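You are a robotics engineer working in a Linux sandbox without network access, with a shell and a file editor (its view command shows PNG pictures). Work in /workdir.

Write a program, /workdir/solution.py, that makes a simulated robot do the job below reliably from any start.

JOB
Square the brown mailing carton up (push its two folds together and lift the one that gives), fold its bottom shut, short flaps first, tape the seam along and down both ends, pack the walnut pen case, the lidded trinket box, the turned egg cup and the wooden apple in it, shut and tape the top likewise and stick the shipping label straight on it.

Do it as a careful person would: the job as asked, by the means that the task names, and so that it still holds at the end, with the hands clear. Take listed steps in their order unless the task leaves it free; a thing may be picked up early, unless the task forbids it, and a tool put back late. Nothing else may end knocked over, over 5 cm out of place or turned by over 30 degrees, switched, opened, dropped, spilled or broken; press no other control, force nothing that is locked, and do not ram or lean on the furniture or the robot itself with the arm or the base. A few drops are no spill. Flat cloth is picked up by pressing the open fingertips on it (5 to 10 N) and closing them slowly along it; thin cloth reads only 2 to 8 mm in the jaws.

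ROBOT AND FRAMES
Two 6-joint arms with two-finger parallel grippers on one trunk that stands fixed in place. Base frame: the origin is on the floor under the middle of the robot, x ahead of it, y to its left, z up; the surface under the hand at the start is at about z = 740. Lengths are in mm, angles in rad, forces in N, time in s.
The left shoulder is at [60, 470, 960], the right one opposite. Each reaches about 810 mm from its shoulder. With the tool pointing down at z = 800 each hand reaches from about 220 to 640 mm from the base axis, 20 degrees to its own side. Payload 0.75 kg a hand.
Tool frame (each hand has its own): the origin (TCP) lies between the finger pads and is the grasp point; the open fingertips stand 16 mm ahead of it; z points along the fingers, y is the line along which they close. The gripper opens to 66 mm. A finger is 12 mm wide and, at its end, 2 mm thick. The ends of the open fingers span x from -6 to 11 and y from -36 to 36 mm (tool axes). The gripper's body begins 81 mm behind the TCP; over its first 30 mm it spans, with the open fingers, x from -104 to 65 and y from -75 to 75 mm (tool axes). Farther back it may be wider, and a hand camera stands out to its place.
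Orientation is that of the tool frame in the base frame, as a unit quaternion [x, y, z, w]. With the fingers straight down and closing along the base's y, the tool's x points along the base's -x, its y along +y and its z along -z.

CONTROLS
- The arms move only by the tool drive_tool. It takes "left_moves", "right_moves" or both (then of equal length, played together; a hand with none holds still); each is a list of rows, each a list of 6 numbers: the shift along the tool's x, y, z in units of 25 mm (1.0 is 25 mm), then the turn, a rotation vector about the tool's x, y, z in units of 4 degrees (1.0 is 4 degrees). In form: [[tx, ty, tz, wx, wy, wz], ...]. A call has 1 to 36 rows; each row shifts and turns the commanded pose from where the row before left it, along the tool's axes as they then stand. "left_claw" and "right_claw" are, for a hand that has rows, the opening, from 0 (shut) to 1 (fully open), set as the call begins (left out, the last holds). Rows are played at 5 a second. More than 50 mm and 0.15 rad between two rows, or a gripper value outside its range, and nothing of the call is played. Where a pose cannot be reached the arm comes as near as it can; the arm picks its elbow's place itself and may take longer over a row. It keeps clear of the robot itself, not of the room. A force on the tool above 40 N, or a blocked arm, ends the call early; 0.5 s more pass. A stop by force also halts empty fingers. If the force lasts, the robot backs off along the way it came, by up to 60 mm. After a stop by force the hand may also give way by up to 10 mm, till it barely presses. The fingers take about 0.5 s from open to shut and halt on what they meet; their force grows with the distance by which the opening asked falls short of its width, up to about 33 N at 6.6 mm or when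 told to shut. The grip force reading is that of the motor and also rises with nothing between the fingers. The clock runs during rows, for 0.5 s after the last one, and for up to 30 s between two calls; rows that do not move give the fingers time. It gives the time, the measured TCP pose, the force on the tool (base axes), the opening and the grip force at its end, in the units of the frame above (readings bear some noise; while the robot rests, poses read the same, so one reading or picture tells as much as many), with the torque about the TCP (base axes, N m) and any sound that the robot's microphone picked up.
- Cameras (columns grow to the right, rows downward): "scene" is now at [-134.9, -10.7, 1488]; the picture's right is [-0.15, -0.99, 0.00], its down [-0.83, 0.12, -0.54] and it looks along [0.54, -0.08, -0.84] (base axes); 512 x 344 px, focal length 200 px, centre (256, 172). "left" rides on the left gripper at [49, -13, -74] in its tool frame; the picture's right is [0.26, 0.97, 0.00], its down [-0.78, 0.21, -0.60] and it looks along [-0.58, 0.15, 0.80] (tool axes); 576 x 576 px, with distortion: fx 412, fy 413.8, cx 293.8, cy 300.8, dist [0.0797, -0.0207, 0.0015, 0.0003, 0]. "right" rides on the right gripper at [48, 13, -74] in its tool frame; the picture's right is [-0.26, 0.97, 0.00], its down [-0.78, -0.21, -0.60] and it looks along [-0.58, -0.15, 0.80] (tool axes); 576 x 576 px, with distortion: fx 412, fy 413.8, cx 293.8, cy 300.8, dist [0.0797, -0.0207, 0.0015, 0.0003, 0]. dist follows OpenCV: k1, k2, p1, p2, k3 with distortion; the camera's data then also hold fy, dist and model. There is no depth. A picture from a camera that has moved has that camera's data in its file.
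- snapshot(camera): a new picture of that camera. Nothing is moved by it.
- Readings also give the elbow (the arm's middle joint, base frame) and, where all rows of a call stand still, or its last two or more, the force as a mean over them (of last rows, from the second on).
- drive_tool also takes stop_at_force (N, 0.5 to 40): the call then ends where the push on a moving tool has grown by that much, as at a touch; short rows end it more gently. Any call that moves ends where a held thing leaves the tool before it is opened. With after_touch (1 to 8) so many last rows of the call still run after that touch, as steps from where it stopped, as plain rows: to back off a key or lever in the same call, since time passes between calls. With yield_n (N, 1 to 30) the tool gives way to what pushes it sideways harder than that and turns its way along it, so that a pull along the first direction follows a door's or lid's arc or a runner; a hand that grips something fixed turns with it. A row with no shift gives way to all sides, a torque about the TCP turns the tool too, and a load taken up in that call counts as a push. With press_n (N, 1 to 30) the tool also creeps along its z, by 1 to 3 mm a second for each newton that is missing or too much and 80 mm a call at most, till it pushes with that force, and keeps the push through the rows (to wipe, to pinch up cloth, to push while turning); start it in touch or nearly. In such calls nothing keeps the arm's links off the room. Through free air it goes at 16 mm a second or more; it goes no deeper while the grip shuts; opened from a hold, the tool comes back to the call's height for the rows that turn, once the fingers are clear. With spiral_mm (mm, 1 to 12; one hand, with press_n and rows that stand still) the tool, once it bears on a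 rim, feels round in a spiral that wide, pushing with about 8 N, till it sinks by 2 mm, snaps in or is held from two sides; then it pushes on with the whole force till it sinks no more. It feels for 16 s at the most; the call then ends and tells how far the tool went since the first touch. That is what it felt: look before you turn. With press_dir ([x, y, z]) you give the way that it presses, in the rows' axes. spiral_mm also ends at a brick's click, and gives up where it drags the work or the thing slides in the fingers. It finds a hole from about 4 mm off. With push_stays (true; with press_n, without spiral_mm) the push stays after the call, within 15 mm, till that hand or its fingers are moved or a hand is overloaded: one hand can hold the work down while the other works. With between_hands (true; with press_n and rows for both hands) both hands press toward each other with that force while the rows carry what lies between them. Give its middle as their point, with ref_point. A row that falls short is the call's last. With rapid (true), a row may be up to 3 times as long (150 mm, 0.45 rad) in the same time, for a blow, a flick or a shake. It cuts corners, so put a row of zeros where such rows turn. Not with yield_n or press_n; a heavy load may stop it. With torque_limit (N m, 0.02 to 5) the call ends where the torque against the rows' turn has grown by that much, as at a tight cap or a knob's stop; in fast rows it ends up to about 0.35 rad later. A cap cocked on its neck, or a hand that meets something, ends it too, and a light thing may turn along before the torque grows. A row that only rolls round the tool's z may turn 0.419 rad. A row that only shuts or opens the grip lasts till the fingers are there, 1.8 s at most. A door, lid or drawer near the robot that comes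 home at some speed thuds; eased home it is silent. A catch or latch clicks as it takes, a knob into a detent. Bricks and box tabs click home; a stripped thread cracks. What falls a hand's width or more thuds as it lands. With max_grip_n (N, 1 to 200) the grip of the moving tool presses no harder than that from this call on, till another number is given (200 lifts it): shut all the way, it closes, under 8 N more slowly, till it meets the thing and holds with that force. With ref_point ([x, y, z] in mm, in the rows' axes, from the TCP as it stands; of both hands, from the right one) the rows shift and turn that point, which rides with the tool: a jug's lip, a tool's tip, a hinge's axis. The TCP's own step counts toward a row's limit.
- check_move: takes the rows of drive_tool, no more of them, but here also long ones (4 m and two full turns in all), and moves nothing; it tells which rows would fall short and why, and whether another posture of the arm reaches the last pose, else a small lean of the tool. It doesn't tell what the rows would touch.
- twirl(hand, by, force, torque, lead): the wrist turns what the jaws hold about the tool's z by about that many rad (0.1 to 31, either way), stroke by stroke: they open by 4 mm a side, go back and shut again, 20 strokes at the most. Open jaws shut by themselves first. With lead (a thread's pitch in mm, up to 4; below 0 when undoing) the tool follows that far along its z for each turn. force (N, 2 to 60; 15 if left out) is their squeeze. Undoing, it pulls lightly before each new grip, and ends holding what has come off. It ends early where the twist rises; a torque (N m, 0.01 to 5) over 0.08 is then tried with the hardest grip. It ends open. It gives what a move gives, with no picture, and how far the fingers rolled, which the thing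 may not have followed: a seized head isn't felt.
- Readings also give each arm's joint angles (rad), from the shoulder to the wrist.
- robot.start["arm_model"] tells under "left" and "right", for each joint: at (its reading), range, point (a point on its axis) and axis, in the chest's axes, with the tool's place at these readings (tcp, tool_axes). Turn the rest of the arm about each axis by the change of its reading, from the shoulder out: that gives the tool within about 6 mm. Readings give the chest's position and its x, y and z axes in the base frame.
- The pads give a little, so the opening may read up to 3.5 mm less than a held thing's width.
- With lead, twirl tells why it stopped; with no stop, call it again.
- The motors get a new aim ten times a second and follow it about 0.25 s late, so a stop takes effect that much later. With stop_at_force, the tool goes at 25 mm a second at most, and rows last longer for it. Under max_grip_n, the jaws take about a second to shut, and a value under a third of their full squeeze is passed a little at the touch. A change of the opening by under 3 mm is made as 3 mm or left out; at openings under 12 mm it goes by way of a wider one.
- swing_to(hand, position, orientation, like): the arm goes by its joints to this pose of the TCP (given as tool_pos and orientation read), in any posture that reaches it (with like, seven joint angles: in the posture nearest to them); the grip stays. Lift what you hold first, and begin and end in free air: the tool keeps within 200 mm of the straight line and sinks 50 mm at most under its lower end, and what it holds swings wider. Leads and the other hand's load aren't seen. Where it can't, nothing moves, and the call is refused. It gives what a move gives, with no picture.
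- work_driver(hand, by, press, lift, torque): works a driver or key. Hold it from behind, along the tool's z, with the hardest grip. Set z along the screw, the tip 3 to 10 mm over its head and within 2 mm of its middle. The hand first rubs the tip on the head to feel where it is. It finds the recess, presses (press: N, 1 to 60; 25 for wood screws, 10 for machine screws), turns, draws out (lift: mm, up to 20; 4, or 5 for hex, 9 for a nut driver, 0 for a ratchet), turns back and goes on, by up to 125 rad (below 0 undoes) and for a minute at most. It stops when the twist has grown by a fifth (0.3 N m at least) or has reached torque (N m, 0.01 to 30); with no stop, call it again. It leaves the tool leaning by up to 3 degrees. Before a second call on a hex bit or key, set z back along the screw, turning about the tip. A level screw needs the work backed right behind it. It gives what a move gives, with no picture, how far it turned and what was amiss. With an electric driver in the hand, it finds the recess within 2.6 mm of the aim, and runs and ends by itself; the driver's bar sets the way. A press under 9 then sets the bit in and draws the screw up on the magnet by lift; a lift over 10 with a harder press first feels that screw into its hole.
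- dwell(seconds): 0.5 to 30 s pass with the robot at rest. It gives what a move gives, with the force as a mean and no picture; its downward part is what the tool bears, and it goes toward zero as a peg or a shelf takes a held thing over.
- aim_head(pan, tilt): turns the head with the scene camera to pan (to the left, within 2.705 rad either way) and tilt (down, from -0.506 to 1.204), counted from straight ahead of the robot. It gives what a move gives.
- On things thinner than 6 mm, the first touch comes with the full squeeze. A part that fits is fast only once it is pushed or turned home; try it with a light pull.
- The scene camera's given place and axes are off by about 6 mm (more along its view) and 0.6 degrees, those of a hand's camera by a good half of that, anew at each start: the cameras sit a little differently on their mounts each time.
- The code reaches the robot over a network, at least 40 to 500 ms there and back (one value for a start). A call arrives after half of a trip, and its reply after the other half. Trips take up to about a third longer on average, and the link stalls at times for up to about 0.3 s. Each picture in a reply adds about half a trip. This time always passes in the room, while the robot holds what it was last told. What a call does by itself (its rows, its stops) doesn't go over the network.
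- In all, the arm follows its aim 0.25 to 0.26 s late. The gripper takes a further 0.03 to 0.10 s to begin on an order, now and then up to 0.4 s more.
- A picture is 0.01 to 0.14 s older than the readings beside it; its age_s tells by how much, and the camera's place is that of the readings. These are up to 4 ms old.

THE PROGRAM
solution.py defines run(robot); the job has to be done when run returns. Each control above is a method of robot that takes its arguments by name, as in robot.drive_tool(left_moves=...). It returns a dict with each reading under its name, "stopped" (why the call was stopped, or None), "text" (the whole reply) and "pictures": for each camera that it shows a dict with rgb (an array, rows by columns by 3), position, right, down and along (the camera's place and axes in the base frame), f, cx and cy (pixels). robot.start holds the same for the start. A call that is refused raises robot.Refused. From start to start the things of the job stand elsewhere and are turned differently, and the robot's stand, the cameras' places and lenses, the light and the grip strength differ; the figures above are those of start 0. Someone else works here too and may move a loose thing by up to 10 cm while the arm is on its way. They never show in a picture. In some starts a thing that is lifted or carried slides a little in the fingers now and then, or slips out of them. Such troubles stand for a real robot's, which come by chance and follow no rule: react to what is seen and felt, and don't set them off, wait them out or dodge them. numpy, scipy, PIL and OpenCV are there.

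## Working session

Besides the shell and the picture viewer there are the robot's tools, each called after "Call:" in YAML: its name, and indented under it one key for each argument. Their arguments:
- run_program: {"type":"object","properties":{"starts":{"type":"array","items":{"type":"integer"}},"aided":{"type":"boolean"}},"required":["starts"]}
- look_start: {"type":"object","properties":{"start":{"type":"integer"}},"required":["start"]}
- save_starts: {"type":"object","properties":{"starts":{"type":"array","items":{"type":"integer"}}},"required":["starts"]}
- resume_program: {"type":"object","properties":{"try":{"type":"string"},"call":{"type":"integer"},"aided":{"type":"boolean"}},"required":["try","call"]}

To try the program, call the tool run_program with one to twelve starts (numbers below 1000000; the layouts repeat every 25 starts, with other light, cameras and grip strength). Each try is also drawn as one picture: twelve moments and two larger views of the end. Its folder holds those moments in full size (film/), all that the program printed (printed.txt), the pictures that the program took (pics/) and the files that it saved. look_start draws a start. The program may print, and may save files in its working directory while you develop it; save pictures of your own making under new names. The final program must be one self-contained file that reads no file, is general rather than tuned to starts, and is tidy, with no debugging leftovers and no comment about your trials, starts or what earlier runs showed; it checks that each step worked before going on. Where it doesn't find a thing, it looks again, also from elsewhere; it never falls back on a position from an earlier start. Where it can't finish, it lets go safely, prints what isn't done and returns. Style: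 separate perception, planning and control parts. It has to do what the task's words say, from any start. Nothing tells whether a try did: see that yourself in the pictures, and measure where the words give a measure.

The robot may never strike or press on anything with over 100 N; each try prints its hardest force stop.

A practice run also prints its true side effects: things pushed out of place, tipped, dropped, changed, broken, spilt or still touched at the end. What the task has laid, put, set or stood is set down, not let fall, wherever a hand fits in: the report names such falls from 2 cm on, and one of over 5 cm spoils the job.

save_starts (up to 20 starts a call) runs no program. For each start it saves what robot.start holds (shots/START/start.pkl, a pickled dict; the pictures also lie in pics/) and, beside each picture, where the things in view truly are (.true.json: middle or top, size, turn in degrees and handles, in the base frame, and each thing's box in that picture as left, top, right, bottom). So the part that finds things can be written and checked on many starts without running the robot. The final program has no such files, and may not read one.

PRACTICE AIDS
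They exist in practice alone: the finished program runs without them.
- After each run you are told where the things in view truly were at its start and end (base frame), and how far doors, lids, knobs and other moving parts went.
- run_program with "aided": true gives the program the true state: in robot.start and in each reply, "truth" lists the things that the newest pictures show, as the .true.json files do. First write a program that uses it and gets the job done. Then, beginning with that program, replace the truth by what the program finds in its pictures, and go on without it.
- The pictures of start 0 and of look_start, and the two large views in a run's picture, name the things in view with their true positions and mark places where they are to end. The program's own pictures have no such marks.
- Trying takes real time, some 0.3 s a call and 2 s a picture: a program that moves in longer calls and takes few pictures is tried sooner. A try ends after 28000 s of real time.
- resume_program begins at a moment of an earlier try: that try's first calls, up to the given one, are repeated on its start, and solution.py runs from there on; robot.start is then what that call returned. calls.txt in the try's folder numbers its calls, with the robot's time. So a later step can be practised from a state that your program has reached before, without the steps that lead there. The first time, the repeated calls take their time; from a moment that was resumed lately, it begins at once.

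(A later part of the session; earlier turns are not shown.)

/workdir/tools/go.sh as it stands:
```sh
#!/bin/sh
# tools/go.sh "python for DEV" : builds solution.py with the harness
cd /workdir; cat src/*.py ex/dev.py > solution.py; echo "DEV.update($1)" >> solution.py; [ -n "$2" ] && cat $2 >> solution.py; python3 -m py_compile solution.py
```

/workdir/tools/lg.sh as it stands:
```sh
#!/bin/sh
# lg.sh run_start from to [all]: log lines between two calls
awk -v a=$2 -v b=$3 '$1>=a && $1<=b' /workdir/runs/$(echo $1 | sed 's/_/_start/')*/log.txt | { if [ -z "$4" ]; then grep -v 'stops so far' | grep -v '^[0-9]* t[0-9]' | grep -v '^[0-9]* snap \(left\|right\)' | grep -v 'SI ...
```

Call:
run_program:
  starts: [52,65,53,9]
  aided: true

```text
start 52: the program ran to its end; ended at 445 s after 264 calls; force stops 0; side effects: none; picture: runs/081_start52/film.png
truly, at the start (base frame, mm): brown mailing carton middle [427.0, -62.0, 742.0], turned -106.0 degrees; walnut pen case middle [642.0, -150.0, 753.0], turned -83.0 degrees; brown mailing carton inside top [384.0, -50.0, 813.0], turned -106.0 degrees; lidded trinket box middle [454.0, 193.0, 761.0], turned 31.0 degrees; turned egg cup middle [445.0, 114.0, 761.0], turned 172.0 degrees; wooden apple middle [282.0, 46.0, 760.0], turned -121.0 degrees; shipping label middle [599.0, 88.0, 815.0], turned -76.0 degrees; brown mailing carton left bottom flap middle [358.0, -6.0, 748.0], turned to 0.0 degrees (shut 90.0, open 0.0); brown mailing carton back bottom flap middle [305.0, -172.0, 751.0], turned to 0.0 degrees (shut 90.0, open 0.0); brown mailing carton left wall middle [437.0, -29.0, 748.0], turned to 2.0 degrees (shut 90.0, open 0.0); brown mailing carton back wall middle [388.0, -197.0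, 751.0], turned to 178.0 degrees (shut 90.0, open 0.0); brown mailing carton front bottom flap middle [344.0, -38.0, 742.0], turned to 0.0 degrees (shut 90.0, open 0.0); label feeder middle [631.0, 96.0, 777.0], turned -76.0 degrees; brown mailing carton back top flap middle [471.0, -221.0, 751.0], turned to 0.0 degrees (shut 90.0, open 0.0); brown mailing carton left top flap middle [516.0, -52.0, 748.0], turned to 0.0 degrees (shut 90.0, open 0.0); brown mailing carton front top flap middle [510.0, -87.0, 742.0], turned to 0.0 degrees (shut 90.0, open 0.0)
truly, at the end (base frame, mm): brown mailing carton middle [394.0, -125.0, 742.0], turned -96.0 degrees; walnut pen case middle [642.0, -150.0, 753.0], turned -83.0 degrees; lidded trinket box middle [337.0, -474.0, 761.0], turned 2.0 degrees; turned egg cup middle [618.0, -381.0, 761.0], turned -11.0 degrees; wooden apple middle [578.0, -440.0, 760.0], turned -106.0 degrees; shipping label middle [599.0, 88.0, 815.0], turned -76.0 degrees; red tape gun middle [435.0, -519.0, 769.0], turned 0.0 degrees; brown mailing carton right bottom flap middle [301.0, -219.0, 814.0], turned to 0.0 degrees (shut 90.0, open 0.0); brown mailing carton right wall middle [383.0, -229.0, 814.0], turned to 91.8 degrees (shut 90.0, open 0.0)
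truly, parts that move: brown mailing carton left bottom flap turns from 90 (shut) to 0 (open) degrees: 0 at the start, -0.3 to 0 on the way, -0.3 at the end; brown mailing carton back bottom flap turns from 90 (shut) to 0 (open) degrees: 0 at the start, 0 to 0 on the way, 0 at the end; brown mailing carton left wall turns from 90 (shut) to 0 (open) degrees: 2 at the start, 2 to 135 on the way, 91.8 at the end; brown mailing carton back wall turns from 90 (shut) to 0 (open) degrees: 178 at the start, 45 to 178 on the way, 88.2 at the end; brown mailing carton front bottom flap turns from 90 (shut) to 0 (open) degrees: 0 at the start, 0 to 0.9 on the way, 0.9 at the end; brown mailing carton back top flap turns from 90 (shut) to 0 (open) degrees: 0 at the start, 0 to 0 on the way, 0 at the end; brown mailing carton left top flap turns from 90 (shut) to 0 (open) degrees: 0 at the start, 0 to 0 on the way, 0 at the end; brown mailing carton front top flap turns from 90 (shut) to 0 (open) degrees: 0 at the start, 0 to 0.2 on the way, 0.2 at the end
scattered pen case None
scattered egg cup [380.   12.3 752. ]
scattered trinket box [ 376.6 -106.5  752. ]
ended at call 264

start 65: the program ran to its end; ended at 503 s after 254 calls; force stops 0; side effects: none; picture: runs/081_start65/film.png
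truly, at the start (base frame, mm): brown mailing carton middle [389.0, -119.0, 742.0], turned -100.0 degrees; walnut pen case middle [632.0, -67.0, 753.0], turned 45.0 degrees; brown mailing carton inside top [345.0, -112.0, 813.0], turned -100.0 degrees; lidded trinket box middle [305.0, 83.0, 761.0], turned -91.0 degrees; turned egg cup middle [392.0, 207.0, 761.0], turned 84.0 degrees; wooden apple middle [407.0, 108.0, 760.0], turned -54.0 degrees; shipping label middle [584.0, 159.0, 815.0], turned -98.0 degrees; label feeder middle [616.0, 154.0, 777.0], turned -98.0 degrees; brown mailing carton left bottom flap middle [314.0, -71.0, 748.0], turned to 0.0 degrees (shut 90.0, open 0.0); brown mailing carton front bottom flap middle [304.0, -105.0, 742.0], turned to 0.0 degrees (shut 90.0, open 0.0); brown mailing carton left wall middle [395.0, -84.0, 748.0], turned to 2.0 degrees (shut 90.0, open 0.0); brown mailing carton back bottom flap middle [280.0, -242.0, 751.0], turned to 0.0 degrees (shut 90.0, open 0.0); brown mailing carton back wall middle [365.0, -257.0, 751.0], turned to 178.0 degrees (shut 90.0, open 0.0); brown mailing carton left top flap middle [476.0, -98.0, 748.0], turned to 0.0 degrees (shut 90.0, open 0.0); brown mailing carton front top flap middle [474.0, -134.0, 742.0], turned to 0.0 degrees (shut 90.0, open 0.0); brown mailing carton back top flap middle [451.0, -272.0, 751.0], turned to 0.0 degrees (shut 90.0, open 0.0)
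truly, at the end (base frame, mm): brown mailing carton middle [399.0, -128.0, 742.0], turned -95.0 degrees; walnut pen case middle [465.0, -578.0, 753.0], turned 165.0 degrees; lidded trinket box middle [602.0, -367.0, 761.0], turned 65.0 degrees; turned egg cup middle [321.0, -547.0, 761.0], turned 180.0 degrees; wooden apple middle [322.0, -443.0, 760.0], turned -154.0 degrees; shipping label middle [584.0, 159.0, 815.0], turned -98.0 degrees; brown mailing carton right bottom flap middle [309.0, -225.0, 813.0], turned to 1.5 degrees (shut 90.0, open 0.0); brown mailing carton right wall middle [391.0, -232.0, 814.0], turned to 91.8 degrees (shut 90.0, open 0.0)
truly, parts that move: brown mailing carton left bottom flap turns from 90 (shut) to 0 (open) degrees: 0 at the start, 0 to 0.4 on the way, 0.4 at the end; brown mailing carton front bottom flap turns from 90 (shut) to 0 (open) degrees: 0 at the start, 0 to 1.3 on the way, 1.3 at the end; brown mailing carton left wall turns from 90 (shut) to 0 (open) degrees: 2 at the start, 2 to 135 on the way, 91.8 at the end; brown mailing carton back bottom flap turns from 90 (shut) to 0 (open) degrees: 0 at the start, 0 to 0.1 on the way, 0.1 at the end; brown mailing carton back wall turns from 90 (shut) to 0 (open) degrees: 178 at the start, 45 to 178 on the way, 88.2 at the end; brown mailing carton left top flap turns from 90 (shut) to 0 (open) degrees: 0 at the start, 0 to 0 on the way, 0 at the end; brown mailing carton front top flap turns from 90 (shut) to 0 (open) degrees: 0 at the start, 0 to 0.4 on the way, 0.4 at the end; brown mailing carton back top flap turns from 90 (shut) to 0 (open) degrees: 0 at the start, 0 to 0.2 on the way, 0.2 at the end
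scattered apple [326.3 -51.3 752. ]
scattered trinket box [ 439.5 -165.8  752. ]
scattered egg cup [ 337.6 -169.6  752. ]
ended at call 254

start 53: the program ran to its end; ended at 645 s after 289 calls; force stops 0; side effects: none; picture: runs/081_start53/film.png
truly, at the start (base frame, mm): brown mailing carton middle [357.0, -112.0, 742.0], turned -61.0 degrees; walnut pen case middle [577.0, -130.0, 753.0], turned -55.0 degrees; brown mailing carton inside top [317.0, -133.0, 813.0], turned -61.0 degrees; lidded trinket box middle [305.0, 161.0, 761.0], turned 131.0 degrees; turned egg cup middle [545.0, -10.0, 761.0], turned -87.0 degrees; wooden apple middle [452.0, 149.0, 760.0], turned 133.0 degrees; shipping label middle [580.0, 135.0, 815.0], turned -84.0 degrees; brown mailing carton left wall middle [340.0, -81.0, 748.0], turned to 2.0 degrees (shut 90.0, open 0.0); brown mailing carton back wall middle [424.0, -235.0, 751.0], turned to 178.0 degrees (shut 90.0, open 0.0); brown mailing carton front top flap middle [432.0, -70.0, 742.0], turned to 0.0 degrees (shut 90.0, open 0.0); brown mailing carton left top flap middle [412.0, -41.0, 748.0], turned to 0.0 degrees (shut 90.0, open 0.0); brown mailing carton front bottom flap middle [281.0, -153.0, 742.0], turned to 0.0 degrees (shut 90.0, open 0.0); brown mailing carton back top flap middle [499.0, -193.0, 751.0], turned to 0.0 degrees (shut 90.0, open 0.0); brown mailing carton left bottom flap middle [267.0, -121.0, 748.0], turned to 0.0 degrees (shut 90.0, open 0.0); brown mailing carton back bottom flap middle [348.0, -276.0, 751.0], turned to 0.0 degrees (shut 90.0, open 0.0); red tape gun middle [465.0, -439.0, 769.0], turned 29.0 degrees
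truly, at the end (base frame, mm): brown mailing carton middle [406.0, -122.0, 742.0], turned -85.0 degrees; walnut pen case middle [582.0, -128.0, 753.0], turned -60.0 degrees; lidded trinket box middle [332.0, -503.0, 761.0], turned -146.0 degrees; turned egg cup middle [570.0, -445.0, 761.0], turned 153.0 degrees; wooden apple middle [391.0, -458.0, 760.0], turned -152.0 degrees; shipping label middle [580.0, 135.0, 815.0], turned -84.0 degrees; brown mailing carton right bottom flap middle [333.0, -234.0, 814.0], turned to 0.0 degrees (shut 90.0, open 0.0)
truly, parts that move: brown mailing carton left wall turns from 90 (shut) to 0 (open) degrees: 2 at the start, 2 to 135 on the way, 91.5 at the end; brown mailing carton back wall turns from 90 (shut) to 0 (open) degrees: 178 at the start, 45 to 178 on the way, 88.5 at the end; brown mailing carton front top flap turns from 90 (shut) to 0 (open) degrees: 0 at the start, 0 to 1.2 on the way, 1.1 at the end; brown mailing carton left top flap turns from 90 (shut) to 0 (open) degrees: 0 at the start, 0 to 0 on the way, 0 at the end; brown mailing carton front bottom flap turns from 90 (shut) to 0 (open) degrees: 0 at the start, 0 to 1.3 on the way, 1.3 at the end; brown mailing carton back top flap turns from 90 (shut) to 0 (open) degrees: 0 at the start, 0 to 0.2 on the way, 0.2 at the end; brown mailing carton left bottom flap turns from 90 (shut) to 0 (open) degrees: 0 at the start, 0 to 0.4 on the way, 0.2 at the end; brown mailing carton back bottom flap turns from 90 (shut) to 0 (open) degrees: 0 at the start, 0 to 2.3 on the way, 1.6 at the end
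scattered apple [274.4 -95.  752. ]
scattered trinket box [ 434.3 -114.2  752. ]
scattered pen case None
ended at call 289

start 9: the program ran to its end; ended at 616 s after 337 calls; force stops 0; side effects: none; picture: runs/081_start9/film.png
truly, at the start (base frame, mm): brown mailing carton middle [353.0, -177.0, 742.0], turned -95.0 degrees; walnut pen case middle [643.0, -124.0, 753.0], turned -120.0 degrees; brown mailing carton inside top [308.0, -173.0, 813.0], turned -95.0 degrees; lidded trinket box middle [434.0, 142.0, 761.0], turned -147.0 degrees; turned egg cup middle [303.0, 91.0, 761.0], turned 168.0 degrees; wooden apple middle [388.0, 54.0, 760.0], turned 106.0 degrees; shipping label middle [638.0, 89.0, 815.0], turned -68.0 degrees; brown mailing carton left wall middle [356.0, -142.0, 748.0], turned to 2.0 degrees (shut 90.0, open 0.0); brown mailing carton left top flap middle [438.0, -150.0, 748.0], turned to 0.0 degrees (shut 90.0, open 0.0); brown mailing carton front top flap middle [439.0, -185.0, 742.0], turned to 0.0 degrees (shut 90.0, open 0.0); brown mailing carton left bottom flap middle [274.0, -135.0, 748.0], turned to 0.0 degrees (shut 90.0, open 0.0); brown mailing carton front bottom flap middle [267.0, -169.0, 742.0], turned to 0.0 degrees (shut 90.0, open 0.0); brown mailing carton back wall middle [340.0, -317.0, 751.0], turned to 178.0 degrees (shut 90.0, open 0.0); brown mailing carton back top flap middle [426.0, -325.0, 751.0], turned to 0.0 degrees (shut 90.0, open 0.0); brown mailing carton back bottom flap middle [254.0, -309.0, 751.0], turned to 0.0 degrees (shut 90.0, open 0.0); label feeder middle [669.0, 102.0, 777.0], turned -68.0 degrees
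truly, at the end (base frame, mm): brown mailing carton middle [415.0, -159.0, 742.0], turned -92.0 degrees; walnut pen case middle [301.0, -501.0, 753.0], turned -8.0 degrees; lidded trinket box middle [583.0, -168.0, 761.0], turned 109.0 degrees; turned egg cup middle [304.0, -577.0, 761.0], turned -28.0 degrees; wooden apple middle [603.0, -425.0, 760.0], turned -122.0 degrees; shipping label middle [638.0, 89.0, 815.0], turned -68.0 degrees; brown mailing carton right bottom flap middle [329.0, -259.0, 814.0], turned to 0.7 degrees (shut 90.0, open 0.0); brown mailing carton right wall middle [411.0, -263.0, 814.0], turned to 92.0 degrees (shut 90.0, open 0.0); brown mailing carton back bottom flap middle [329.0, -150.0, 885.0], turned to 0.4 degrees (shut 90.0, open 0.0); brown mailing carton back wall middle [416.0, -154.0, 885.0], turned to 88.0 degrees (shut 90.0, open 0.0)
truly, parts that move: brown mailing carton left wall turns from 90 (shut) to 0 (open) degrees: 2 at the start, 2 to 135 on the way, 92 at the end; brown mailing carton left top flap turns from 90 (shut) to 0 (open) degrees: 0 at the start, 0 to 0 on the way, 0 at the end; brown mailing carton front top flap turns from 90 (shut) to 0 (open) degrees: 0 at the start, 0 to 0.1 on the way, 0.1 at the end; brown mailing carton left bottom flap turns from 90 (shut) to 0 (open) degrees: 0 at the start, -0.4 to 0.4 on the way, -0.4 at the end; brown mailing carton front bottom flap turns from 90 (shut) to 0 (open) degrees: 0 at the start, 0 to 1.3 on the way, 1.3 at the end; brown mailing carton back wall turns from 90 (shut) to 0 (open) degrees: 178 at the start, 45 to 178 on the way, 88 at the end; brown mailing carton back top flap turns from 90 (shut) to 0 (open) degrees: 0 at the start, 0 to 0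 on the way, 0 at the end; brown mailing carton back bottom flap turns from 90 (shut) to 0 (open) degrees: 0 at the start, 0 to 0.4 on the way, 0.4 at the end
scattered pen case [ 281.7 -116.8  752. ]
scatter egg cup a hand is held up
failed at call 66
scattered apple [ 403.6 -221.9  752. ]
Trouble with the step 'square the carton up': neither fold gives.
failed at call 276
ended at call 337
```

```bash
cd /workdir && grep -n 'STEP\|PRINT' runs/081_start9/log.txt | cut -c1-150; W=200 tools/lg.sh 081_9 255 300 | cut -c1-200
```

```text
1:0 STEP 0 look round t0
51:43 STEP 1 scatter t94
72:59 PRINT scattered pen case [ 281.7 -116.8  752. ]
83:66 PRINT scatter egg cup a hand is held up
85:66 PRINT failed at call 66
119:96 PRINT scattered apple [ 403.6 -221.9  752. ]
121:97 STEP 2 make room t198
295:227 STEP 3 square the carton up t415
353:276 PRINT Trouble with the step 'square the carton up': neither fold gives.
355:276 PRINT failed at call 276
423:337 PRINT ended at call 337
276 PRINT Trouble with the step 'square the carton up': neither fold gives.
276 at attempt:3165 > square_up:3126 > open_out:2594
276 PRINT failed at call 276
288 snap scene 
290 TRACK track_lean:2547<square_up:3121 [ 384.5 -234.6 745.9] yaw -93.6 lean 2.0 [0. 0. 0. 0.] err [ 2. 0.1 -0.3] spread 0.0 yaw 0.0 0.2s
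290 WAY stop the left fold room 17 cost 0 left
290 WAY lift the right fold room 37 cost 0 right
290 WAY stop the left fold room 17 cost 0 left
290 WAY lift the right fold room 37 cost 0 right
296 snap scene bbf=0 btf=0 bw=178 fbf=1 ftf=0 lbf=-0 ltf=0 lw=2
298 TRACK open_out:2560<square_up:3126 [ 383.4 -233.6 745.9] yaw -93.4 lean 2.0 [0. 0. 0. 0.] err [ 0.3 0.7 -0.4] spread 0.6 yaw 0.2 0.2s
298 WAY stop the left fold room 17 cost 0 left
298 WAY lift the right fold room 38 cost 0 right
```

```bash
cd /workdir && cat src/64_carton.py
```

```text
# ======================================================================================
# The job: working on the carton
# ======================================================================================


def slide(cell, goal):
    """Turns the flat carton as goal is turned, or else shifts it there, with two fingertips on it."""
    body = cell.body
    track_lean(cell)
    start = cell.carton.place
    by = wrap(goal.yaw - start.yaw)
    goal = swung(start, by) if abs(by) > 5 * DEG else Pose(goal.p, start.R)
    way = cell.planner().sliding(start, goal, cell.carton.lean)
    hand = cell.begin(way)
    body.move({hand: way[1]}, 40)
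    body.bear_down(hand, 10)
    body.trace({hand: way[2]}, 14, (14, 9), extra=2, press=hand.push)
    body.press({hand: -2 * Z})
    body.move({hand: way[2].backed(60)}, 60, pushes={hand: 0 * Z})
    cell.carton = lying_carton(goal, FLAT_LEAN)


def track_lean(cell):
    """Tracks the lying carton, however far it is opened, and returns its lean in degrees."""
    cell.park()
    shapes = [lying_carton(cell.carton.place, lean * DEG) for lean in (2, 15, 30, 45, 60, 75, 90, 105)]
    return cell.track(slack=30, shapes=shapes).lean / DEG


def open_out(cell):
    """Pushes the carton's folds together and lifts the right one till the short walls stand at 78
    degrees. Returns with both hands on it."""
    body, left, right = cell.body, cell.left, cell.right
    for look in (True, False):
        place, first = cell.carton.place, min(cell.carton.lean / DEG, 77)
        stop, lift = cell.planner().squaring(cell.carton.place, cell.carton.lean / DEG)
        cell.begin(stop)
        cell.begin(lift)
        if look:
            cell.track(left, right)
    along = place.R[:, 0]

    def raise_fold(leans, push, speed):
        leans = [lean for lean in leans if lean > first - 1]
        if leans:
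            diagonal = unit(place.R @ (LONG * X + SHORT * ry(-leans[-1] * DEG)[:, 0]))
            body.move({left: [stop_pose(place, lean) for lean in leans], right: [fold_pose(raised, lean) for lean in leans]},
                      speed, rows=4, pushes={left: max(push - 3, 0.8 * push) * along - 8 * Z, right: -push * diagonal})

    def gives():
        for leans, push in (([2], 6), ([2], 13), ([7], 13)):
            raise_fold(leans, push, 20)
        before = right.pose.p
        for lean, push in ((7, 24), (10, 24), (14, 22), (18, 18), (22, 14), (26, 11), (30, 8)):
            raise_fold([lean], push, 15)
        if first > 8 or 8 < (before - right.pose.p) @ along < 45:
            return True
        raise_fold([22, 14, 7, 2], 6, 30)
        return False

    body.move({left: stop_pose(place, first, 8, 15), right: lift[1].shifted(14 * Z)})
    body.settle(left, right)
    body.move({left: stop_pose(place, first, 8), right: lift[1].shifted(2 * Z)}, 40)
    free = right.force[2]
    for raised in (place.shifted(up * Z) for up in (0, 1.2, 2.4, 3.6)):    # till the right fingertips clear the table
        body.move({left: stop[1], right: fold_pose(raised, first).shifted(3 * along)}, 20)
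        if right.force[2] - free < 7:
            break
    body.settle(right, within=0.6)
    body.press({left: -8 * Z}, 4)
    if not (gives() or gives()):
        body.press({left: 0 * Z, right: 0 * Z}, 5)
        body.move({left: [stop_pose(place, first, 18, 4), stop[0]], right: [lift[1].shifted(8 * along), lift[0]]}, 40)
        raise Failed("neither fold gives")
    raise_fold([35, 40, 45, 50], 5, 40)
    raise_fold([57, 64, 71, 78], 3, 40)


def overfold(cell, last):
    """Goes on from open_out: rolls the right fingers on top of the fold, folds the carton on to
    the lean last (degrees) and lets it spring back."""
    body, left, right, place = cell.body, cell.left, cell.right, cell.carton.place

    def inward(lean, force):
        return {right: -force * place.R @ ry(-lean * DEG)[:, 0]}

    def arc(start, end, count):
        return [overfold_pose(place, lean) for lean in np.linspace(start, end, count)]

    body.move({right: [fold_pose(place, 76, tilt) for tilt in (-30, -10, 10, 30)]}, 100, pushes=inward(55, 3))
    body.move({right: [fold_pose(place, lean, 30) for lean in (81, 86, 92)]}, 30, pushes=inward(60, 6))
    body.move({right: [fold_pose(place, 92, 30 + 18 * share, share) for share in (0.25, 0.5, 0.75, 1)]}, 60, pushes=inward(82, 9))
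    body.press({left: 0 * Z})
    body.move({left: [left.aim.shifted(10 * Z - 8 * place.R[:, 0]), left.retreat(170)]})
    body.move({right: arc(94, 112, 6)}, 30)
    body.move({right: arc(116, last, 7)}, 40, pushes={right: 0 * Z})
    body.wait(8)
    body.move({right: arc(last, 100, 6) + [overfold_pose(place, lean).shifted(up * Z)
                                           for lean, up in ((90, 4), (80, 16), (78, 70))]}, 40)
    cell.carton = lying_carton(place @ Pose([-20, 0, 0]), SQUARE)


def stand_up(cell):
    """Stands the lying carton at the place of work, its near end up."""
    body, hand = cell.body, cell.right
    cell.park()
    way = cell.planner().standing_up(cell.track())
    cell.begin(way)
    body.move({hand: way[1:3]}, 80)
    body.arrive(hand, way[3], 80)
    body.claw(0, hand)
    if not 0.5 < hand.gap < 9:
        raise Failed("the fingers missed the carton's wall")
    body.move({hand: way[4]}, 60)
    body.move({hand: way[5:-3]})
    body.move({hand: way[-3].shifted(2 * Z)}, 40)
    body.settle(hand)
    body.claw(44, hand)
    cell.carton = way.detail
    body.move({hand: way[-2:]}, 80)
    cell.park()
    cell.track()


def tip_over(cell):
    """Lays the standing carton on its side, its open end toward the robot."""
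    body = cell.body
    cell.park()
    ways = {cell.begin(way): way for way in cell.planner().tipping(cell.track())}

    def squeeze(index):
        return {hand: -7 * way.detail[index] for hand, way in ways.items()}

    body.move({hand: way[1].shifted(5 * way.detail[0]) for hand, way in ways.items()}, 60)
    body.settle(*ways)
    body.move({hand: way[1] for hand, way in ways.items()}, 20, rows=8, pushes=squeeze(0))
    body.move({hand: way[2] for hand, way in ways.items()}, 50)
    body.move({hand: way[3:-2] for hand, way in ways.items()}, 70, pushes=squeeze(-1))
    body.move({hand: way[-2] for hand, way in ways.items()}, 30)
    body.move({hand: way[-2].shifted(3 * way.detail[-1]) for hand, way in ways.items()}, 20, rows=6,
              pushes=dict.fromkeys(ways, 0 * Z))
    cell.carton = cell.carton.placed(TIPPED).over().resting()
    body.move({hand: way[-1] for hand, way in ways.items()}, 60)
    cell.park()
    cell.track()


def spread_flaps(cell):
    """Bends both long flaps out, so that the gripper fits into the carton."""
    body = cell.body
    cell.park()
    ways = {cell.begin(way): way for way in cell.planner().spreading(cell.track(flaps=[0, 2]))}
    body.move({hand: way[1] for hand, way in ways.items()}, 60)
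    body.settle(*ways)
    body.trace({hand: way[2:] for hand, way in ways.items()}, most=(6, 10))
    body.move({hand: [way[8], way[6], way[5], way[5].shifted(50 * Z)] for hand, way in ways.items()}, 60,
              pushes=dict.fromkeys(ways, 0 * Z))
    cell.carton = cell.carton.folded(SPREAD)
    cell.park()
    if cell.track(flaps=[0, 2]).flaps[0, ::2].max() > -45 * DEG:
        raise Failed("the flaps don't stay spread")


def raise_flaps(cell):
    """Brings the long flaps upright, and draws the carton back to its place by them."""
    body = cell.body
    cell.park()
    ways = {cell.begin(way): way for way in cell.planner().raising(cell.track(flaps=[0, 2]))}
    body.move({hand: way[1] for hand, way in ways.items()}, 60)
    body.settle(*ways)
    body.claw(0, *ways)
    if not all(0.5 < hand.gap < 9 for hand in ways):
        raise Failed("the fingers missed a flap")
    body.trace({hand: way[2:] for hand, way in ways.items()}, most=(6, 8), extra=2)
    body.press(dict.fromkeys(ways, 0 * Z))
    body.claw(30, *ways)
    body.move({hand: hand.retreat(60) for hand in ways})
    cell.carton = at_work(cell.carton)
    cell.carton.flaps[0, ::2] = UPRIGHT * DEG
    cell.park()
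    if cell.track(flaps=[0, 2]).flaps[0, ::2].min() < -28 * DEG:
        raise Failed("the flaps don't stay up")


def fold_flaps(cell):
    """Folds the short flaps in, and the long ones so far over them that they keep them down."""
    body, left, right = cell.body, cell.left, cell.right
    cell.park()
    if cell.track(flaps=[0, 2]).flaps[0, 2] > 15 * DEG:    # it keeps the short ones down already
        return pin_flap(cell)
    if has_strayed(cell.carton, 12, 6):
        raise_flaps(cell)
    carton = cell.carton
    shut, spread = cell.planner().folding_short(carton)
    cell.begin(spread)
    cell.begin(shut)
    body.settle(left, right)
    body.trace({left: shut.poses, right: spread.poses}, astray=12)
    body.trace({right: [tip_at(carton.pose([0, -22, z]), spread[-1].R) for z in (47, 34)]}, 5)
    body.move({left: [left.aim.backed(25), left.retreat(100)]}, pushes={left: 0 * Z})
    cell.carton.flaps[0, 1::2] = 98 * DEG

    pinch = cell.planner().pinching_long(cell.track())
    cell.begin(pinch)
    body.arrive(left, pinch[1], 60)
    body.claw(0, left)
    if not 0.5 < left.gap < 9:
        raise Failed("the fingers missed the long flap")
    body.trace({left: pinch[2:-2]}, most=(6, 8))
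    body.move({right: right.aim.shifted(110 * Z)}, pushes={right: 0 * Z})
    cell.carton.flaps[0, 1:] = np.array([88, 62, 88]) * DEG

    def making_way(angles):    # the left fingers lift their flap as the other one passes these angles
        return {left: [pinch[-3].toward(pinch[-2], np.clip((angle - 35) / 25, 0, 1)) for angle in angles]}

    push, holding = cell.planner().pushing_long(cell.track(), -55, 24), left.push
    cell.begin(push)
    body.trace({right: push[1:], **making_way(push.detail[1:])}, 8, (12, 9))
    body.move({right: push[-2:3:-1] + [push[4].backed(60)], **making_way([*push.detail[-2:3:-1], 0])},
              pushes={right: 0 * Z, left: holding})
    cell.carton.flaps[0, 0] = 40 * DEG
    pin_flap(cell, making_way)
    body.press({left: 0 * Z})
    body.claw(16, left)
    body.move({left: pinch[-1]}, 60)
    cell.carton.flaps[0, 2] = 25 * DEG


def pin_flap(cell, making_way=lambda angles: {}):
    """Presses the right hand's long flap down near its far end, which keeps the carton from sliding."""
    body, hand = cell.body, cell.right
    way = cell.planner().pushing_long(cell.track(), 68, 44)
    cell.begin(way)
    body.trace({hand: way[1:], **making_way(way.detail[1:])}, 10, (6, 8))
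    body.press({hand: -13 * Z})
    if (hand.pose.p - way[-1].p)[2] > 7:
        raise Failed("the long flap doesn't go down")
    cell.carton.flaps[0, 0] = SQUARE


def turn_round(cell):
    """Turns the shut carton, stroke by stroke, till it stands as it should for the work on it."""
    body = cell.body
    for _ in range(6):
        cell.park()
        if not has_strayed(cell.track(), np.inf, 8):
            return
        ways = {cell.begin(way): way for way in cell.planner().turning(cell.carton)}
        body.move({hand: way[1] for hand, way in ways.items()}, 60)
        body.settle(*ways)
        body.trace({hand: way[2:-2] for hand, way in ways.items()}, 16, (6, 6))
        cell.carton = ways[cell.left].detail
        body.move({hand: way[-2:] for hand, way in ways.items()}, 60, pushes=dict.fromkeys(ways, 0 * Z))
    raise Failed("the carton doesn't turn")


def hold_shut(cell):
    """Presses both long flaps down with the left hand, and leaves it there. A carton that has strayed
    is drawn back to its place with both hands meanwhile."""
    body, left, right = cell.body, cell.left, cell.right
    if not right.push.any():
        if has_strayed(cell.carton, np.inf, 20):
            turn_round(cell)
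        cell.park()
        cell.carton = cell.carton.folded(np.array([40, 88, 40, 88]))
        cell.track(flaps=[0, 2])
        pin_flap(cell)
    cell.park()
    carton = cell.track(flaps=[2])
    way = cell.planner().holding_shut(carton)
    cell.begin(way)
    body.trace({left: way[1:]}, 9, (6, 12))
    body.press({left: -12 * Z})
    if (left.pose.p - way[-1].p)[2] > 7:
        raise Failed("the flaps don't go down")
    cell.carton = Carton(carton.pose, SQUARE, carton.flaps).folded(90)
    if has_strayed(carton, 25, 8):
        home = at_work(cell.carton)
        shift = home.pose @ carton.pose.inverse()
        body.trace({hand: shift @ hand.aim for hand in (left, right)}, 10, (9, 0), extra=2, press=-10 * Z)
        body.press({hand: -12 * Z for hand in (left, right)})
        cell.carton = home
    outward = cell.carton.pose.R[:, 0]
    body.move({right: [right.aim.shifted(22 * Z + 4 * outward), right.aim.shifted(70 * Z + 50 * outward)]}, 60,
              pushes={right: 0 * Z})
    cell.park(right)
    cell.track(slack=24)
```

```bash
cd /workdir && sed -n 295,354p runs/081_start9/log.txt | cut -c1-230 | grep -v TEXT; echo; sed -n 356,400p runs/081_start9/log.txt | cut -c1-230 | grep -v 'TEXT\|WAY'
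```

```text
227 STEP 3 square the carton up t415
228 snap scene 
229 snap left 
230 snap right 
230 TRACK track_lean:2547<square_up:3121 [ 386.  -239.2  745.9] yaw -93.5 lean 2.0 [0. 0. 0. 0.] err [ 1.4 -0.4 -0.3] spread 0.0 yaw 0.1 0.2s
230 WAY stop the left fold room 17 cost 0 left
230 WAY lift the right fold room 34 cost 0 right
230 WAY stop the left fold room 17 cost 0 left
230 WAY lift the right fold room 34 cost 0 right
231 t424 begin:2130<open_out:2557 | l [364.6 -30.6 814.6] lag [ 1.8 -3.3  8.3] F [-2  3  1] push [0. 0. 0.] gap 0.0
232 t425 settle:2041<begin:2131 | l [366.9 -34.1 819.8] lag [-0.5  0.2  3.1] F [ 0 -1 -1] push [0. 0. 0.] gap 0.0
233 t426 settle:2041<begin:2131 | l [365.1 -34.1 821. ] lag [1.3 0.2 1.9] F [ 4 -5 -2] push [0. 0. 0.] gap 0.0
234 t429 begin:2130<open_out:2558 | r [ 366.7 -426.8  830.4] lag [-2.3 -0.3 -2.9] F [0 0 2] push [0. 0. 0.] gap 66.1
235 t430 settle:2041<begin:2131 | r [ 364.7 -427.   827.5] lag [-0.3 -0.1 -0. ] F [0 0 2] push [0. 0. 0.] gap 66.1
236 snap scene bbf=0 btf=0 bw=178 fbf=0 ftf=0 lbf=0 ltf=0 lw=2
237 snap left bbf=0 btf=0 bw=178 fbf=0 ftf=0 lbf=0 ltf=0 lw=2
238 snap right bbf=0 bw=178 fbf=0 lbf=0 ltf=0 lw=2 rbf=0 rtf=0 rw=2
238 TRACK open_out:2560<square_up:3126 [ 385.1 -237.9  745.9] yaw -93.3 lean 2.0 [0. 0. 0. 0.] err [ 0.7  1.1 -0.4] spread 0.6 yaw 0.4 0.2s
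238 WAY stop the left fold room 17 cost 0 left
238 WAY lift the right fold room 35 cost 0 right
239 t433 begin:2130<open_out:2557 | l [364.1 -30.6 819.8] lag [ 0.5 -2.1  3. ] F [ 4 -4 -1] push [0. 0. 0.] gap 0.0
240 t434 settle:2041<begin:2131 | l [365.  -33.4 823.4] lag [-0.4  0.6 -0.6] F [ 1 -1 -2] push [0. 0. 0.] gap 0.0
241 t435 begin:2130<open_out:2558 | r [ 364.8 -425.8  826.7] lag [-0.4 -0.1  0.8] F [0 0 1] push [0. 0. 0.] gap 66.1
242 t437 open_out:2581<square_up:3126 | l [362.8 -41.5 763.8] lag [ 1.3 -1.2  4. ] F [-3  4  2] push [0. 0. 0.] gap 0.0 | r [ 363.7 -425.1  772.4] lag [ 0.7 -0.8 -1. ] F [0 0 2] push [0. 0. 0.] gap 66.1
243 t438 settle:2041<open_out:2582 | l [364.1 -44.2 766.8] lag [-0.   1.5  1.1] F [ 1  0 -2] push [0. 0. 0.] gap 0.0 | r [ 365.1 -425.5  771. ] lag [-0.7 -0.5  0.5] F [-2  0  2] push [0. 0. 0.] gap 66.1
244 t439 settle:2041<open_out:2582 | l [364.1 -42.1 766.6] lag [-0.  -0.6  1.2] F [ 2 -3 -3] push [0. 0. 0.] gap 0.0
245 t440 settle:2041<open_out:2582 | l [364.  -43.1 768.9] lag [ 0.1  0.4 -1. ] F [ 0  0 -4] push [0. 0. 0.] gap 0.0 | r [ 364.1 -426.7  771. ] lag [0.3 0.7 0.5] F [ 2  0 -1] push [0. 0. 0.] gap 66.1
246 t442 open_out:2583<square_up:3126 | l [363.  -44.1 754.5] lag [1.  1.4 0.4] F [-1  3  2] push [0. 0. 0.] gap 0.0 | r [ 362.9 -426.3  758.2] lag [1.5 0.4 1.2] F [-1  0  0] push [0. 0. 0.] gap 66.1
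247 t443 open_out:2586<square_up:3126 | l [363.4 -47.1 753. ] lag [ 0.3 -1.6  1.8] F [-3  6  3] push [0. 0. 0.] gap 0.0 | r [ 362.9 -424.4  757.4] lag [1.7 3.4 0. ] F [-1  0  2] push [0. 0. 0.] gap 66.1
248 t444 settle:2041<open_out:2589 | r [ 366.7 -417.7  757.7] lag [-2.  -3.3 -0.3] F [-1 -1  3] push [0. 0. 0.] gap 66.1
249 t445 settle:2041<open_out:2589 | r [ 363.9 -419.2  757.7] lag [ 0.7 -1.8 -0.3] F [ 3  1 -2] push [0. 0. 0.] gap 66.1
250 t446 settle:2041<open_out:2589 | r [ 365.5 -420.5  757.3] lag [-0.9 -0.5  0.1] F [-2  0  6] push [0. 0. 0.] gap 66.1
251 t447 settle:2041<open_out:2589 | r [ 365.6 -420.9  757.3] lag [-1.  -0.1  0.1] F [ 2  0 -2] push [0. 0. 0.] gap 66.1
252 t449 open_out:2590<square_up:3126 | l [363.1 -47.6 752.6] lag [ 0.6 -1.1  2.3] F [-2  4  7] push [-0. -0. -8.] gap 0.0
253 t450 raise_fold:2567<gives:2572 | l [363.1 -48.1 752.8] lag [ 0.6 -0.6  2.1] F [1 5 8] push [-0.3 -4.8 -8. ] gap 0.0 | r [ 362.8 -413.7  757.6] lag [ 2.  -4.3 -0.2] F [-1 -4 -1] push [ 0.3  6.  -0.1] gap 66.1
254 t452 raise_fold:2567<gives:2572 | l [363.3 -48.3 753. ] lag [ 0.4 -0.4  1.8] F [ 2 10  8] push [ -0.6 -10.4  -8. ] gap 0.0 | r [ 363.3 -413.4  757.9] lag [ 1.5 -4.6 -0.5] F [  0 -11  -1] push [ 0.7 13.  -0.2] gap 66.1
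255 t454 raise_fold:2567<gives:2572 | l [363.3 -48.3 753. ] lag [ 0.4 -0.4  1.8] F [1 9 8] push [ -0.6 -10.4  -8. ] gap 0.0 | r [ 361.6 -413.   768.3] lag [ 3.3 -4.1  0.9] F [ 0 -9 -2] push [ 0.7 13.  -0.6] gap 66.1
256 t456 raise_fold:2567<gives:2575 | l [363.5 -48.8 753.1] lag [0.3 0.  1.7] F [ 2 22 11] push [ -1.2 -21.   -8. ] gap 0.0 | r [ 362.2 -412.6  768.8] lag [ 2.7 -4.5  0.4] F [  0 -21  -2] push [ 1.4 23.9 -1.2] gap 66.1
257 t458 raise_fold:2567<gives:2575 | l [363.5 -48.8 753.1] lag [0.3 0.  1.7] F [ 3 19 10] push [ -1.2 -21.   -8. ] gap 0.0 | r [ 363.1 -412.2  775.1] lag [ 1.9 -3.9  1. ] F [  1 -20  -1] push [ 1.4 23.9 -1.7] gap 66.1
258 t460 raise_fold:2567<gives:2575 | l [363.5 -48.7 753.1] lag [ 0.3 -0.   1.7] F [ 3 19 12] push [ -1.1 -19.   -8. ] gap 0.0 | r [ 364.5 -411.2  784.9] lag [ 0.6 -3.   0.3] F [  1 -21   0] push [ 1.2 21.9 -2.1] gap 66.1
259 t462 raise_fold:2567<gives:2575 | l [363.4 -48.4 753. ] lag [ 0.3 -0.3  1.8] F [ 2 16 10] push [ -0.9 -15.   -8. ] gap 0.0 | r [ 366.5 -410.1  795.3] lag [-1.3 -1.7 -1.1] F [  0 -18  -1] push [ 1.  17.8 -2.3] gap 66.1
260 t463 raise_fold:2567<gives:2575 | l [363.4 -48.1 752.9] lag [ 0.3 -0.6  1.9] F [ 0 14 10] push [ -0.6 -11.2  -8. ] gap 0.0 | r [ 366.4 -409.3  803.4] lag [-1.1  0.6 -0.5] F [  0 -16   0] push [ 0.8 13.8 -2.1] gap 66.1
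261 t465 raise_fold:2567<gives:2575 | l [363.4 -48.  753. ] lag [ 0.3 -0.7  1.9] F [ 1 11 11] push [-0.5 -8.8 -8. ] gap 0.0 | r [ 367.4 -407.9  811.3] lag [-1.8  3.1  0. ] F [  0 -14   0] push [ 0.6 10.8 -2. ] gap 66.1
262 t467 raise_fold:2567<gives:2575 | l [363.3 -47.4 753.1] lag [ 0.4 -1.3  1.8] F [-1 10 12] push [-0.4 -6.4 -8. ] gap 0.0 | r [ 368.7 -406.1  819.7] lag [-2.8  5.7 -0.3] F [  0 -12   0] push [ 0.4  7.8 -1.7] gap 66.1
263 t470 raise_fold:2567<gives:2578 | l [363.2 -47.9 753.1] lag [ 0.5 -0.8  1.8] F [1 5 8] push [-0.3 -4.8 -8. ] gap 0.0 | r [ 361.3 -413.6  757.6] lag [ 3.5 -4.4 -0.2] F [-2 -3  5] push [ 0.3  6.  -0.1] gap 65.7
264 t472 raise_fold:2567<gives:2572 | l [363.2 -48.  753.1] lag [ 0.5 -0.7  1.8] F [0 6 8] push [-0.3 -4.8 -8. ] gap 0.0 | r [ 361.3 -413.6  757.5] lag [ 3.5 -4.4 -0.1] F [-2 -4  6] push [ 0.3  6.  -0.1] gap 65.7
265 t474 raise_fold:2567<gives:2572 | l [363.1 -48.3 752.9] lag [ 0.7 -0.4  1.9] F [ 1 10  8] push [ -0.6 -10.4  -8. ] gap 0.0 | r [ 361.5 -413.4  757.5] lag [ 3.3 -4.6 -0.1] F [ -2 -10  12] push [ 0.7 13.  -0.2] gap 65.4
266 t476 raise_fold:2567<gives:2572 | l [363.  -48.4 752.9] lag [ 0.8 -0.3  1.9] F [ 0 12  9] push [ -0.6 -10.4  -8. ] gap 0.0 | r [ 361.8 -413.2  768.2] lag [ 3.1 -4.   1. ] F [  0 -10  -3] push [ 0.7 13.  -0.6] gap 65.7
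267 t477 raise_fold:2567<gives:2575 | l [363.1 -49.1 753.1] lag [0.6 0.4 1.8] F [ 3 18 10] push [ -1.2 -21.   -8. ] gap 0.0 | r [ 362.  -412.5  769.1] lag [ 2.9 -4.6  0.1] F [  1 -21  -2] push [ 1.4 23.9 -1.2] gap 65.7
268 t479 raise_fold:2567<gives:2575 | l [363.1 -49.  753.1] lag [0.6 0.3 1.8] F [ 4 18 10] push [ -1.2 -21.   -8. ] gap 0.0 | r [ 361.  -412.2  774.2] lag [ 4.  -3.9  2. ] F [  0 -22  -1] push [ 1.4 23.9 -1.7] gap 65.7
269 t481 raise_fold:2567<gives:2575 | l [363.1 -49.  753. ] lag [0.7 0.3 1.8] F [ 3 19 13] push [ -1.1 -19.   -8. ] gap 0.0 | r [ 362.2 -411.3  784.3] lag [ 2.9 -2.9  0.9] F [  0 -21   0] push [ 1.2 21.9 -2.1] gap 65.7
270 t483 raise_fold:2567<gives:2575 | l [363.  -48.7 753. ] lag [ 0.8 -0.   1.8] F [ 2 14  8] push [ -0.9 -15.   -8. ] gap 0.0 | r [ 365.9 -410.2  794.6] lag [-0.7 -1.6 -0.4] F [  0 -18  -1] push [ 1.  17.8 -2.3] gap 65.7
271 t484 raise_fold:2567<gives:2575 | l [362.5 -47.8 753. ] lag [ 1.2 -0.9  1.9] F [-2 15  7] push [ -0.6 -11.2  -8. ] gap 0.0 | r [ 366.9 -408.6  803.2] lag [-1.5 -0.  -0.3] F [  0 -15  -1] push [ 0.8 13.8 -2.1] gap 65.7
272 t486 raise_fold:2567<gives:2575 | l [362.5 -47.8 752.9] lag [ 1.2 -0.9  2. ] F [-3 13  9] push [-0.5 -8.8 -8. ] gap 0.0 | r [ 367.5 -407.2  811.9] lag [-1.9  2.4 -0.7] F [  1 -12  -1] push [ 0.6 10.8 -2. ] gap 65.7
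273 t488 raise_fold:2567<gives:2575 | l [362.6 -47.7 752.8] lag [ 1.1 -1.   2. ] F [-1 12  9] push [-0.4 -6.4 -8. ] gap 0.0 | r [ 367.3 -406.5  818.9] lag [-1.4  6.1  0.6] F [ -2 -13   0] push [ 0.4  7.8 -1.7] gap 65.7
274 t491 raise_fold:2567<gives:2578 | l [362.6 -48.  752.9] lag [ 1.1 -0.7  2. ] F [2 2 5] push [-0.3 -4.8 -8. ] gap 0.0 | r [ 361.7 -413.6  757.3] lag [ 3.1 -4.4  0.1] F [-5 -5 12] push [ 0.3  6.  -0.1] gap 65.4
275 t493 open_out:2592<square_up:3126 | l [362.7 -47.9 752.8] lag [ 1.  -0.8  2.1] F [-1  2  5] push [0. 0. 0.] gap 0.0 | r [ 361.8 -414.1  757.3] lag [ 3.  -3.9  0.2] F [-6  1 12] push [0. 0. 0.] gap 65.0
276 t496 open_out:2593<square_up:3126 | l [364.8 -29.6 820.9] lag [-0.2 -3.1  2. ] F [ 0 -1 -2] push [0. 0. 0.] gap 0.0 | r [ 364.3 -425.7  827. ] lag [ 0.1 -0.3  0.5] F [ 0  0 -3] push [0. 0. 0.] gap 66.1
276 PRINT Trouble with the step 'square the carton up': neither fold gives.
276   at attempt:3165 > square_up:3126 > open_out:2594

277 t498 release:2401<attempt:3165 | r [ 364.6 -425.6  827.4] lag [-0.2 -0.4  0.1] F [ 0  0 -3] push [0. 0. 0.] gap 66.1
278 t499 claw:2053<release:2408 | r [ 365.1 -425.5  827.5] lag [-0.7 -0.5 -0. ] F [-1  0 -2] push [0. 0. 0.] gap 66.1
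279 t502 release:2410<attempt:3165 | r [ 363.8 -435.8  910. ] lag [ 0.  -0.6  1.6] F [-1  0 -2] push [0. 0. 0.] gap 66.1
280 t505 park:2149<attempt:3165 | r [ 314.2 -468.7 1182.2] lag [-1.2 -1.9  1.4] F [ 1  0 -1] push [0. 0. 0.] gap 66.1
282 t507 release:2401<attempt:3165 | l [366.3 -30.8 825.2] lag [-1.6 -1.9 -2.4] F [ 1 -1 -1] push [0. 0. 0.] gap 0.0
283 t509 claw:2053<release:2408 | l [366.4 -30.8 826. ] lag [-1.7 -1.9 -3.2] F [ 1 -1 -2] push [0. 0. 0.] gap 0.0
284 t511 release:2410<attempt:3165 | l [365.4  -0.8 895.9] lag [ 0.9 -2.   3.9] F [ 3 -3 -2] push [0. 0. 0.] gap 0.0
285 t515 park:2149<attempt:3165 | l [ 331.4  323.9 1186.9] lag [0.7 1.8 0.8] F [3 0 1] push [0. 0. 0.] gap 0.0
286 t517 claw:2053<park:2151 | l [ 331.4  324.9 1186.9] lag [0.7 0.9 0.8] F [3 0 2] push [0. 0. 0.] gap 65.7
288 snap scene 
289 snap left 
290 snap right 
290 TRACK track_lean:2547<square_up:3121 [ 384.5 -234.6  745.9] yaw -93.6 lean 2.0 [0. 0. 0. 0.] err [ 2.   0.1 -0.3] spread 0.0 yaw 0.0 0.2s
291 t524 begin:2130<open_out:2557 | l [363.7 -29.1 818.8] lag [ 1.5 -0.2  4.1] F [-2  1  1] push [0. 0. 0.] gap 0.0
292 t525 settle:2041<begin:2131 | l [363.7 -29.8 820.2] lag [1.5 0.5 2.7] F [ 2 -2 -3] push [0. 0. 0.] gap 0.0
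293 t526 settle:2041<begin:2131 | l [362.7 -26.4 821.4] lag [ 2.5 -2.9  1.5] F [ 1 -1 -2] push [0. 0. 0.] gap 0.0
294 t527 settle:2041<begin:2131 | l [366.4 -28.5 821.7] lag [-1.2 -0.9  1.1] F [-2  3  1] push [0. 0. 0.] gap 0.0
295 t531 begin:2130<open_out:2558 | r [ 361.9 -423.9  826.9] lag [0.8 1.3 0.6] F [1 0 0] push [0. 0. 0.] gap 66.1
296 snap scene bbf=0 btf=0 bw=178 fbf=1 ftf=0 lbf=-0 ltf=0 lw=2
297 snap left bbf=0 btf=0 bw=178 fbf=1 ftf=0 lbf=-0 ltf=0 lw=2
298 snap right bbf=0 bw=178 fbf=1 lbf=-0 ltf=0 lw=2 rbf=0 rtf=0 rw=2
298 TRACK open_out:2560<square_up:3126 [ 383.4 -233.6  745.9] yaw -93.4 lean 2.0 [0. 0. 0. 0.] err [ 0.3  0.7 -0.4] spread 0.6 yaw 0.2 0.2s
299 t534 begin:2130<open_out:2557 | l [365.7 -26.3 821.8] lag [-2.5 -2.1  1. ] F [ 4 -4 -1] push [0. 0. 0.] gap 0.0
300 t535 settle:2041<begin:2131 | l [361.9 -28.8 823.1] lag [ 1.4  0.5 -0.3] F [ 4 -4 -2] push [0. 0. 0.] gap 0.0
301 t536 begin:2130<open_out:2558 | r [ 360.7 -422.6  825.7] lag [1.7 1.  1.8] F [1 0 2] push [0. 0. 0.] gap 66.1
302 t538 open_out:2581<square_up:3126 | l [360.7 -35.9 764.6] lag [ 2.  -2.4  3.2] F [-2  3  1] push [0. 0. 0.] gap 0.0 | r [ 362.4 -422.8  771.4] lag [-0.1  1.2  0.1] F [1 1 2] push [0. 0. 0.] gap 66.1
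303 t539 settle:2041<open_out:2582 | l [362.6 -38.3 766.8] lag [ 0.1 -0.1  1. ] F [-2  4  0] push [0. 0. 0.] gap 0.0
304 t540 settle:2041<open_out:2582 | r [ 361.8 -422.2  770.6] lag [0.5 0.6 0.9] F [-1  0  1] push [0. 0. 0.] gap 66.1
305 t541 open_out:2583<square_up:3126 | l [362.8 -40.1 754.2] lag [-0.1  1.8  0.6] F [-2  3  2] push [0. 0. 0.] gap 0.0 | r [ 363.6 -421.3  759.4] lag [-1.3 -0.3  0. ] F [-3  0  2] push [0. 0. 0.] gap 66.1
306 t542 open_out:2586<square_up:3126 | l [362.4 -45.1 753.6] lag [-0.1  0.8  1.2] F [-3  5  1] push [0. 0. 0.] gap 0.0 | r [ 364.6 -416.9  757.2] lag [-2.   0.4  0.2] F [-2 -2  6] push [0. 0. 0.] gap 66.1
307 t543 settle:2041<open_out:2589 | r [ 361.9 -415.9  757.4] lag [ 0.7 -0.7  0. ] F [ 3  0 -4] push [0. 0. 0.] gap 66.1
308 t544 settle:2041<open_out:2589 | r [ 362.7 -415.6  757.5] lag [-0.1 -1.  -0.1] F [-2  0  2] push [0. 0. 0.] gap 66.1
309 t545 settle:2041<open_out:2589 | r [ 362.9 -416.6  757.4] lag [-0.3 -0.   0. ] F [-2  2  1] push [0. 0. 0.] gap 66.1
310 t547 open_out:2590<square_up:3126 | l [362.  -45.6 752.9] lag [0.4 1.3 1.9] F [-2  4  6] push [-0. -0. -8.] gap 0.0
311 t549 raise_fold:2567<gives:2572 | l [362.  -45.9 752.9] lag [0.3 1.5 1.9] F [-1  6  8] push [-0.3 -4.8 -8. ] gap 0.0 | r [ 363.  -411.8  757.5] lag [-0.2 -1.8 -0.1] F [-1 -5  1] push [ 0.4  6.  -0.1] gap 66.1
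312 t551 raise_fold:2567<gives:2572 | l [362.1 -46.2 752.8] lag [0.2 1.9 2. ] F [ 0 11  7] push [ -0.6 -10.4  -8. ] gap 0.0 | r [ 363.1 -411.5  757.5] lag [-0.3 -2.1 -0.1] F [ -1 -12   6] push [ 0.8 13.  -0.2] gap 66.1
313 t552 raise_fold:2567<gives:2572 | l [362.  -46.1 752.9] lag [0.3 1.8 2. ] F [-1 12  6] push [ -0.6 -10.4  -8. ] gap 0.0 | r [ 364.1 -410.7  770.8] lag [-1.2 -2.  -1.7] F [  0 -11  -3] push [ 0.8 13.  -0.6] gap 66.1
314 t554 raise_fold:2567<gives:2575 | l [361.9 -46.7 753.3] lag [0.4 2.4 1.6] F [ 4 20  6] push [ -1.2 -21.   -8. ] gap 0.0 | r [ 364.6 -410.2  771.1] lag [-1.7 -2.5 -2. ] F [  1 -20  -1] push [ 1.4 23.9 -1.2] gap 66.1
315 t556 raise_fold:2567<gives:2575 | l [362.  -46.7 753.2] lag [0.3 2.4 1.7] F [ 1 21 11] push [ -1.2 -21.   -8. ] gap 0.0 | r [ 364.4 -409.8  776.9] lag [-1.5 -1.9 -0.7] F [  0 -21  -2] push [ 1.4 23.9 -1.7] gap 66.1
```

```bash
cd /workdir && cp -r src tmp/src_082 && tools/go.sh "tries=12" && tail -2 solution.py
```

```text
Job.recover = recover
DEV.update(tries=12)
```

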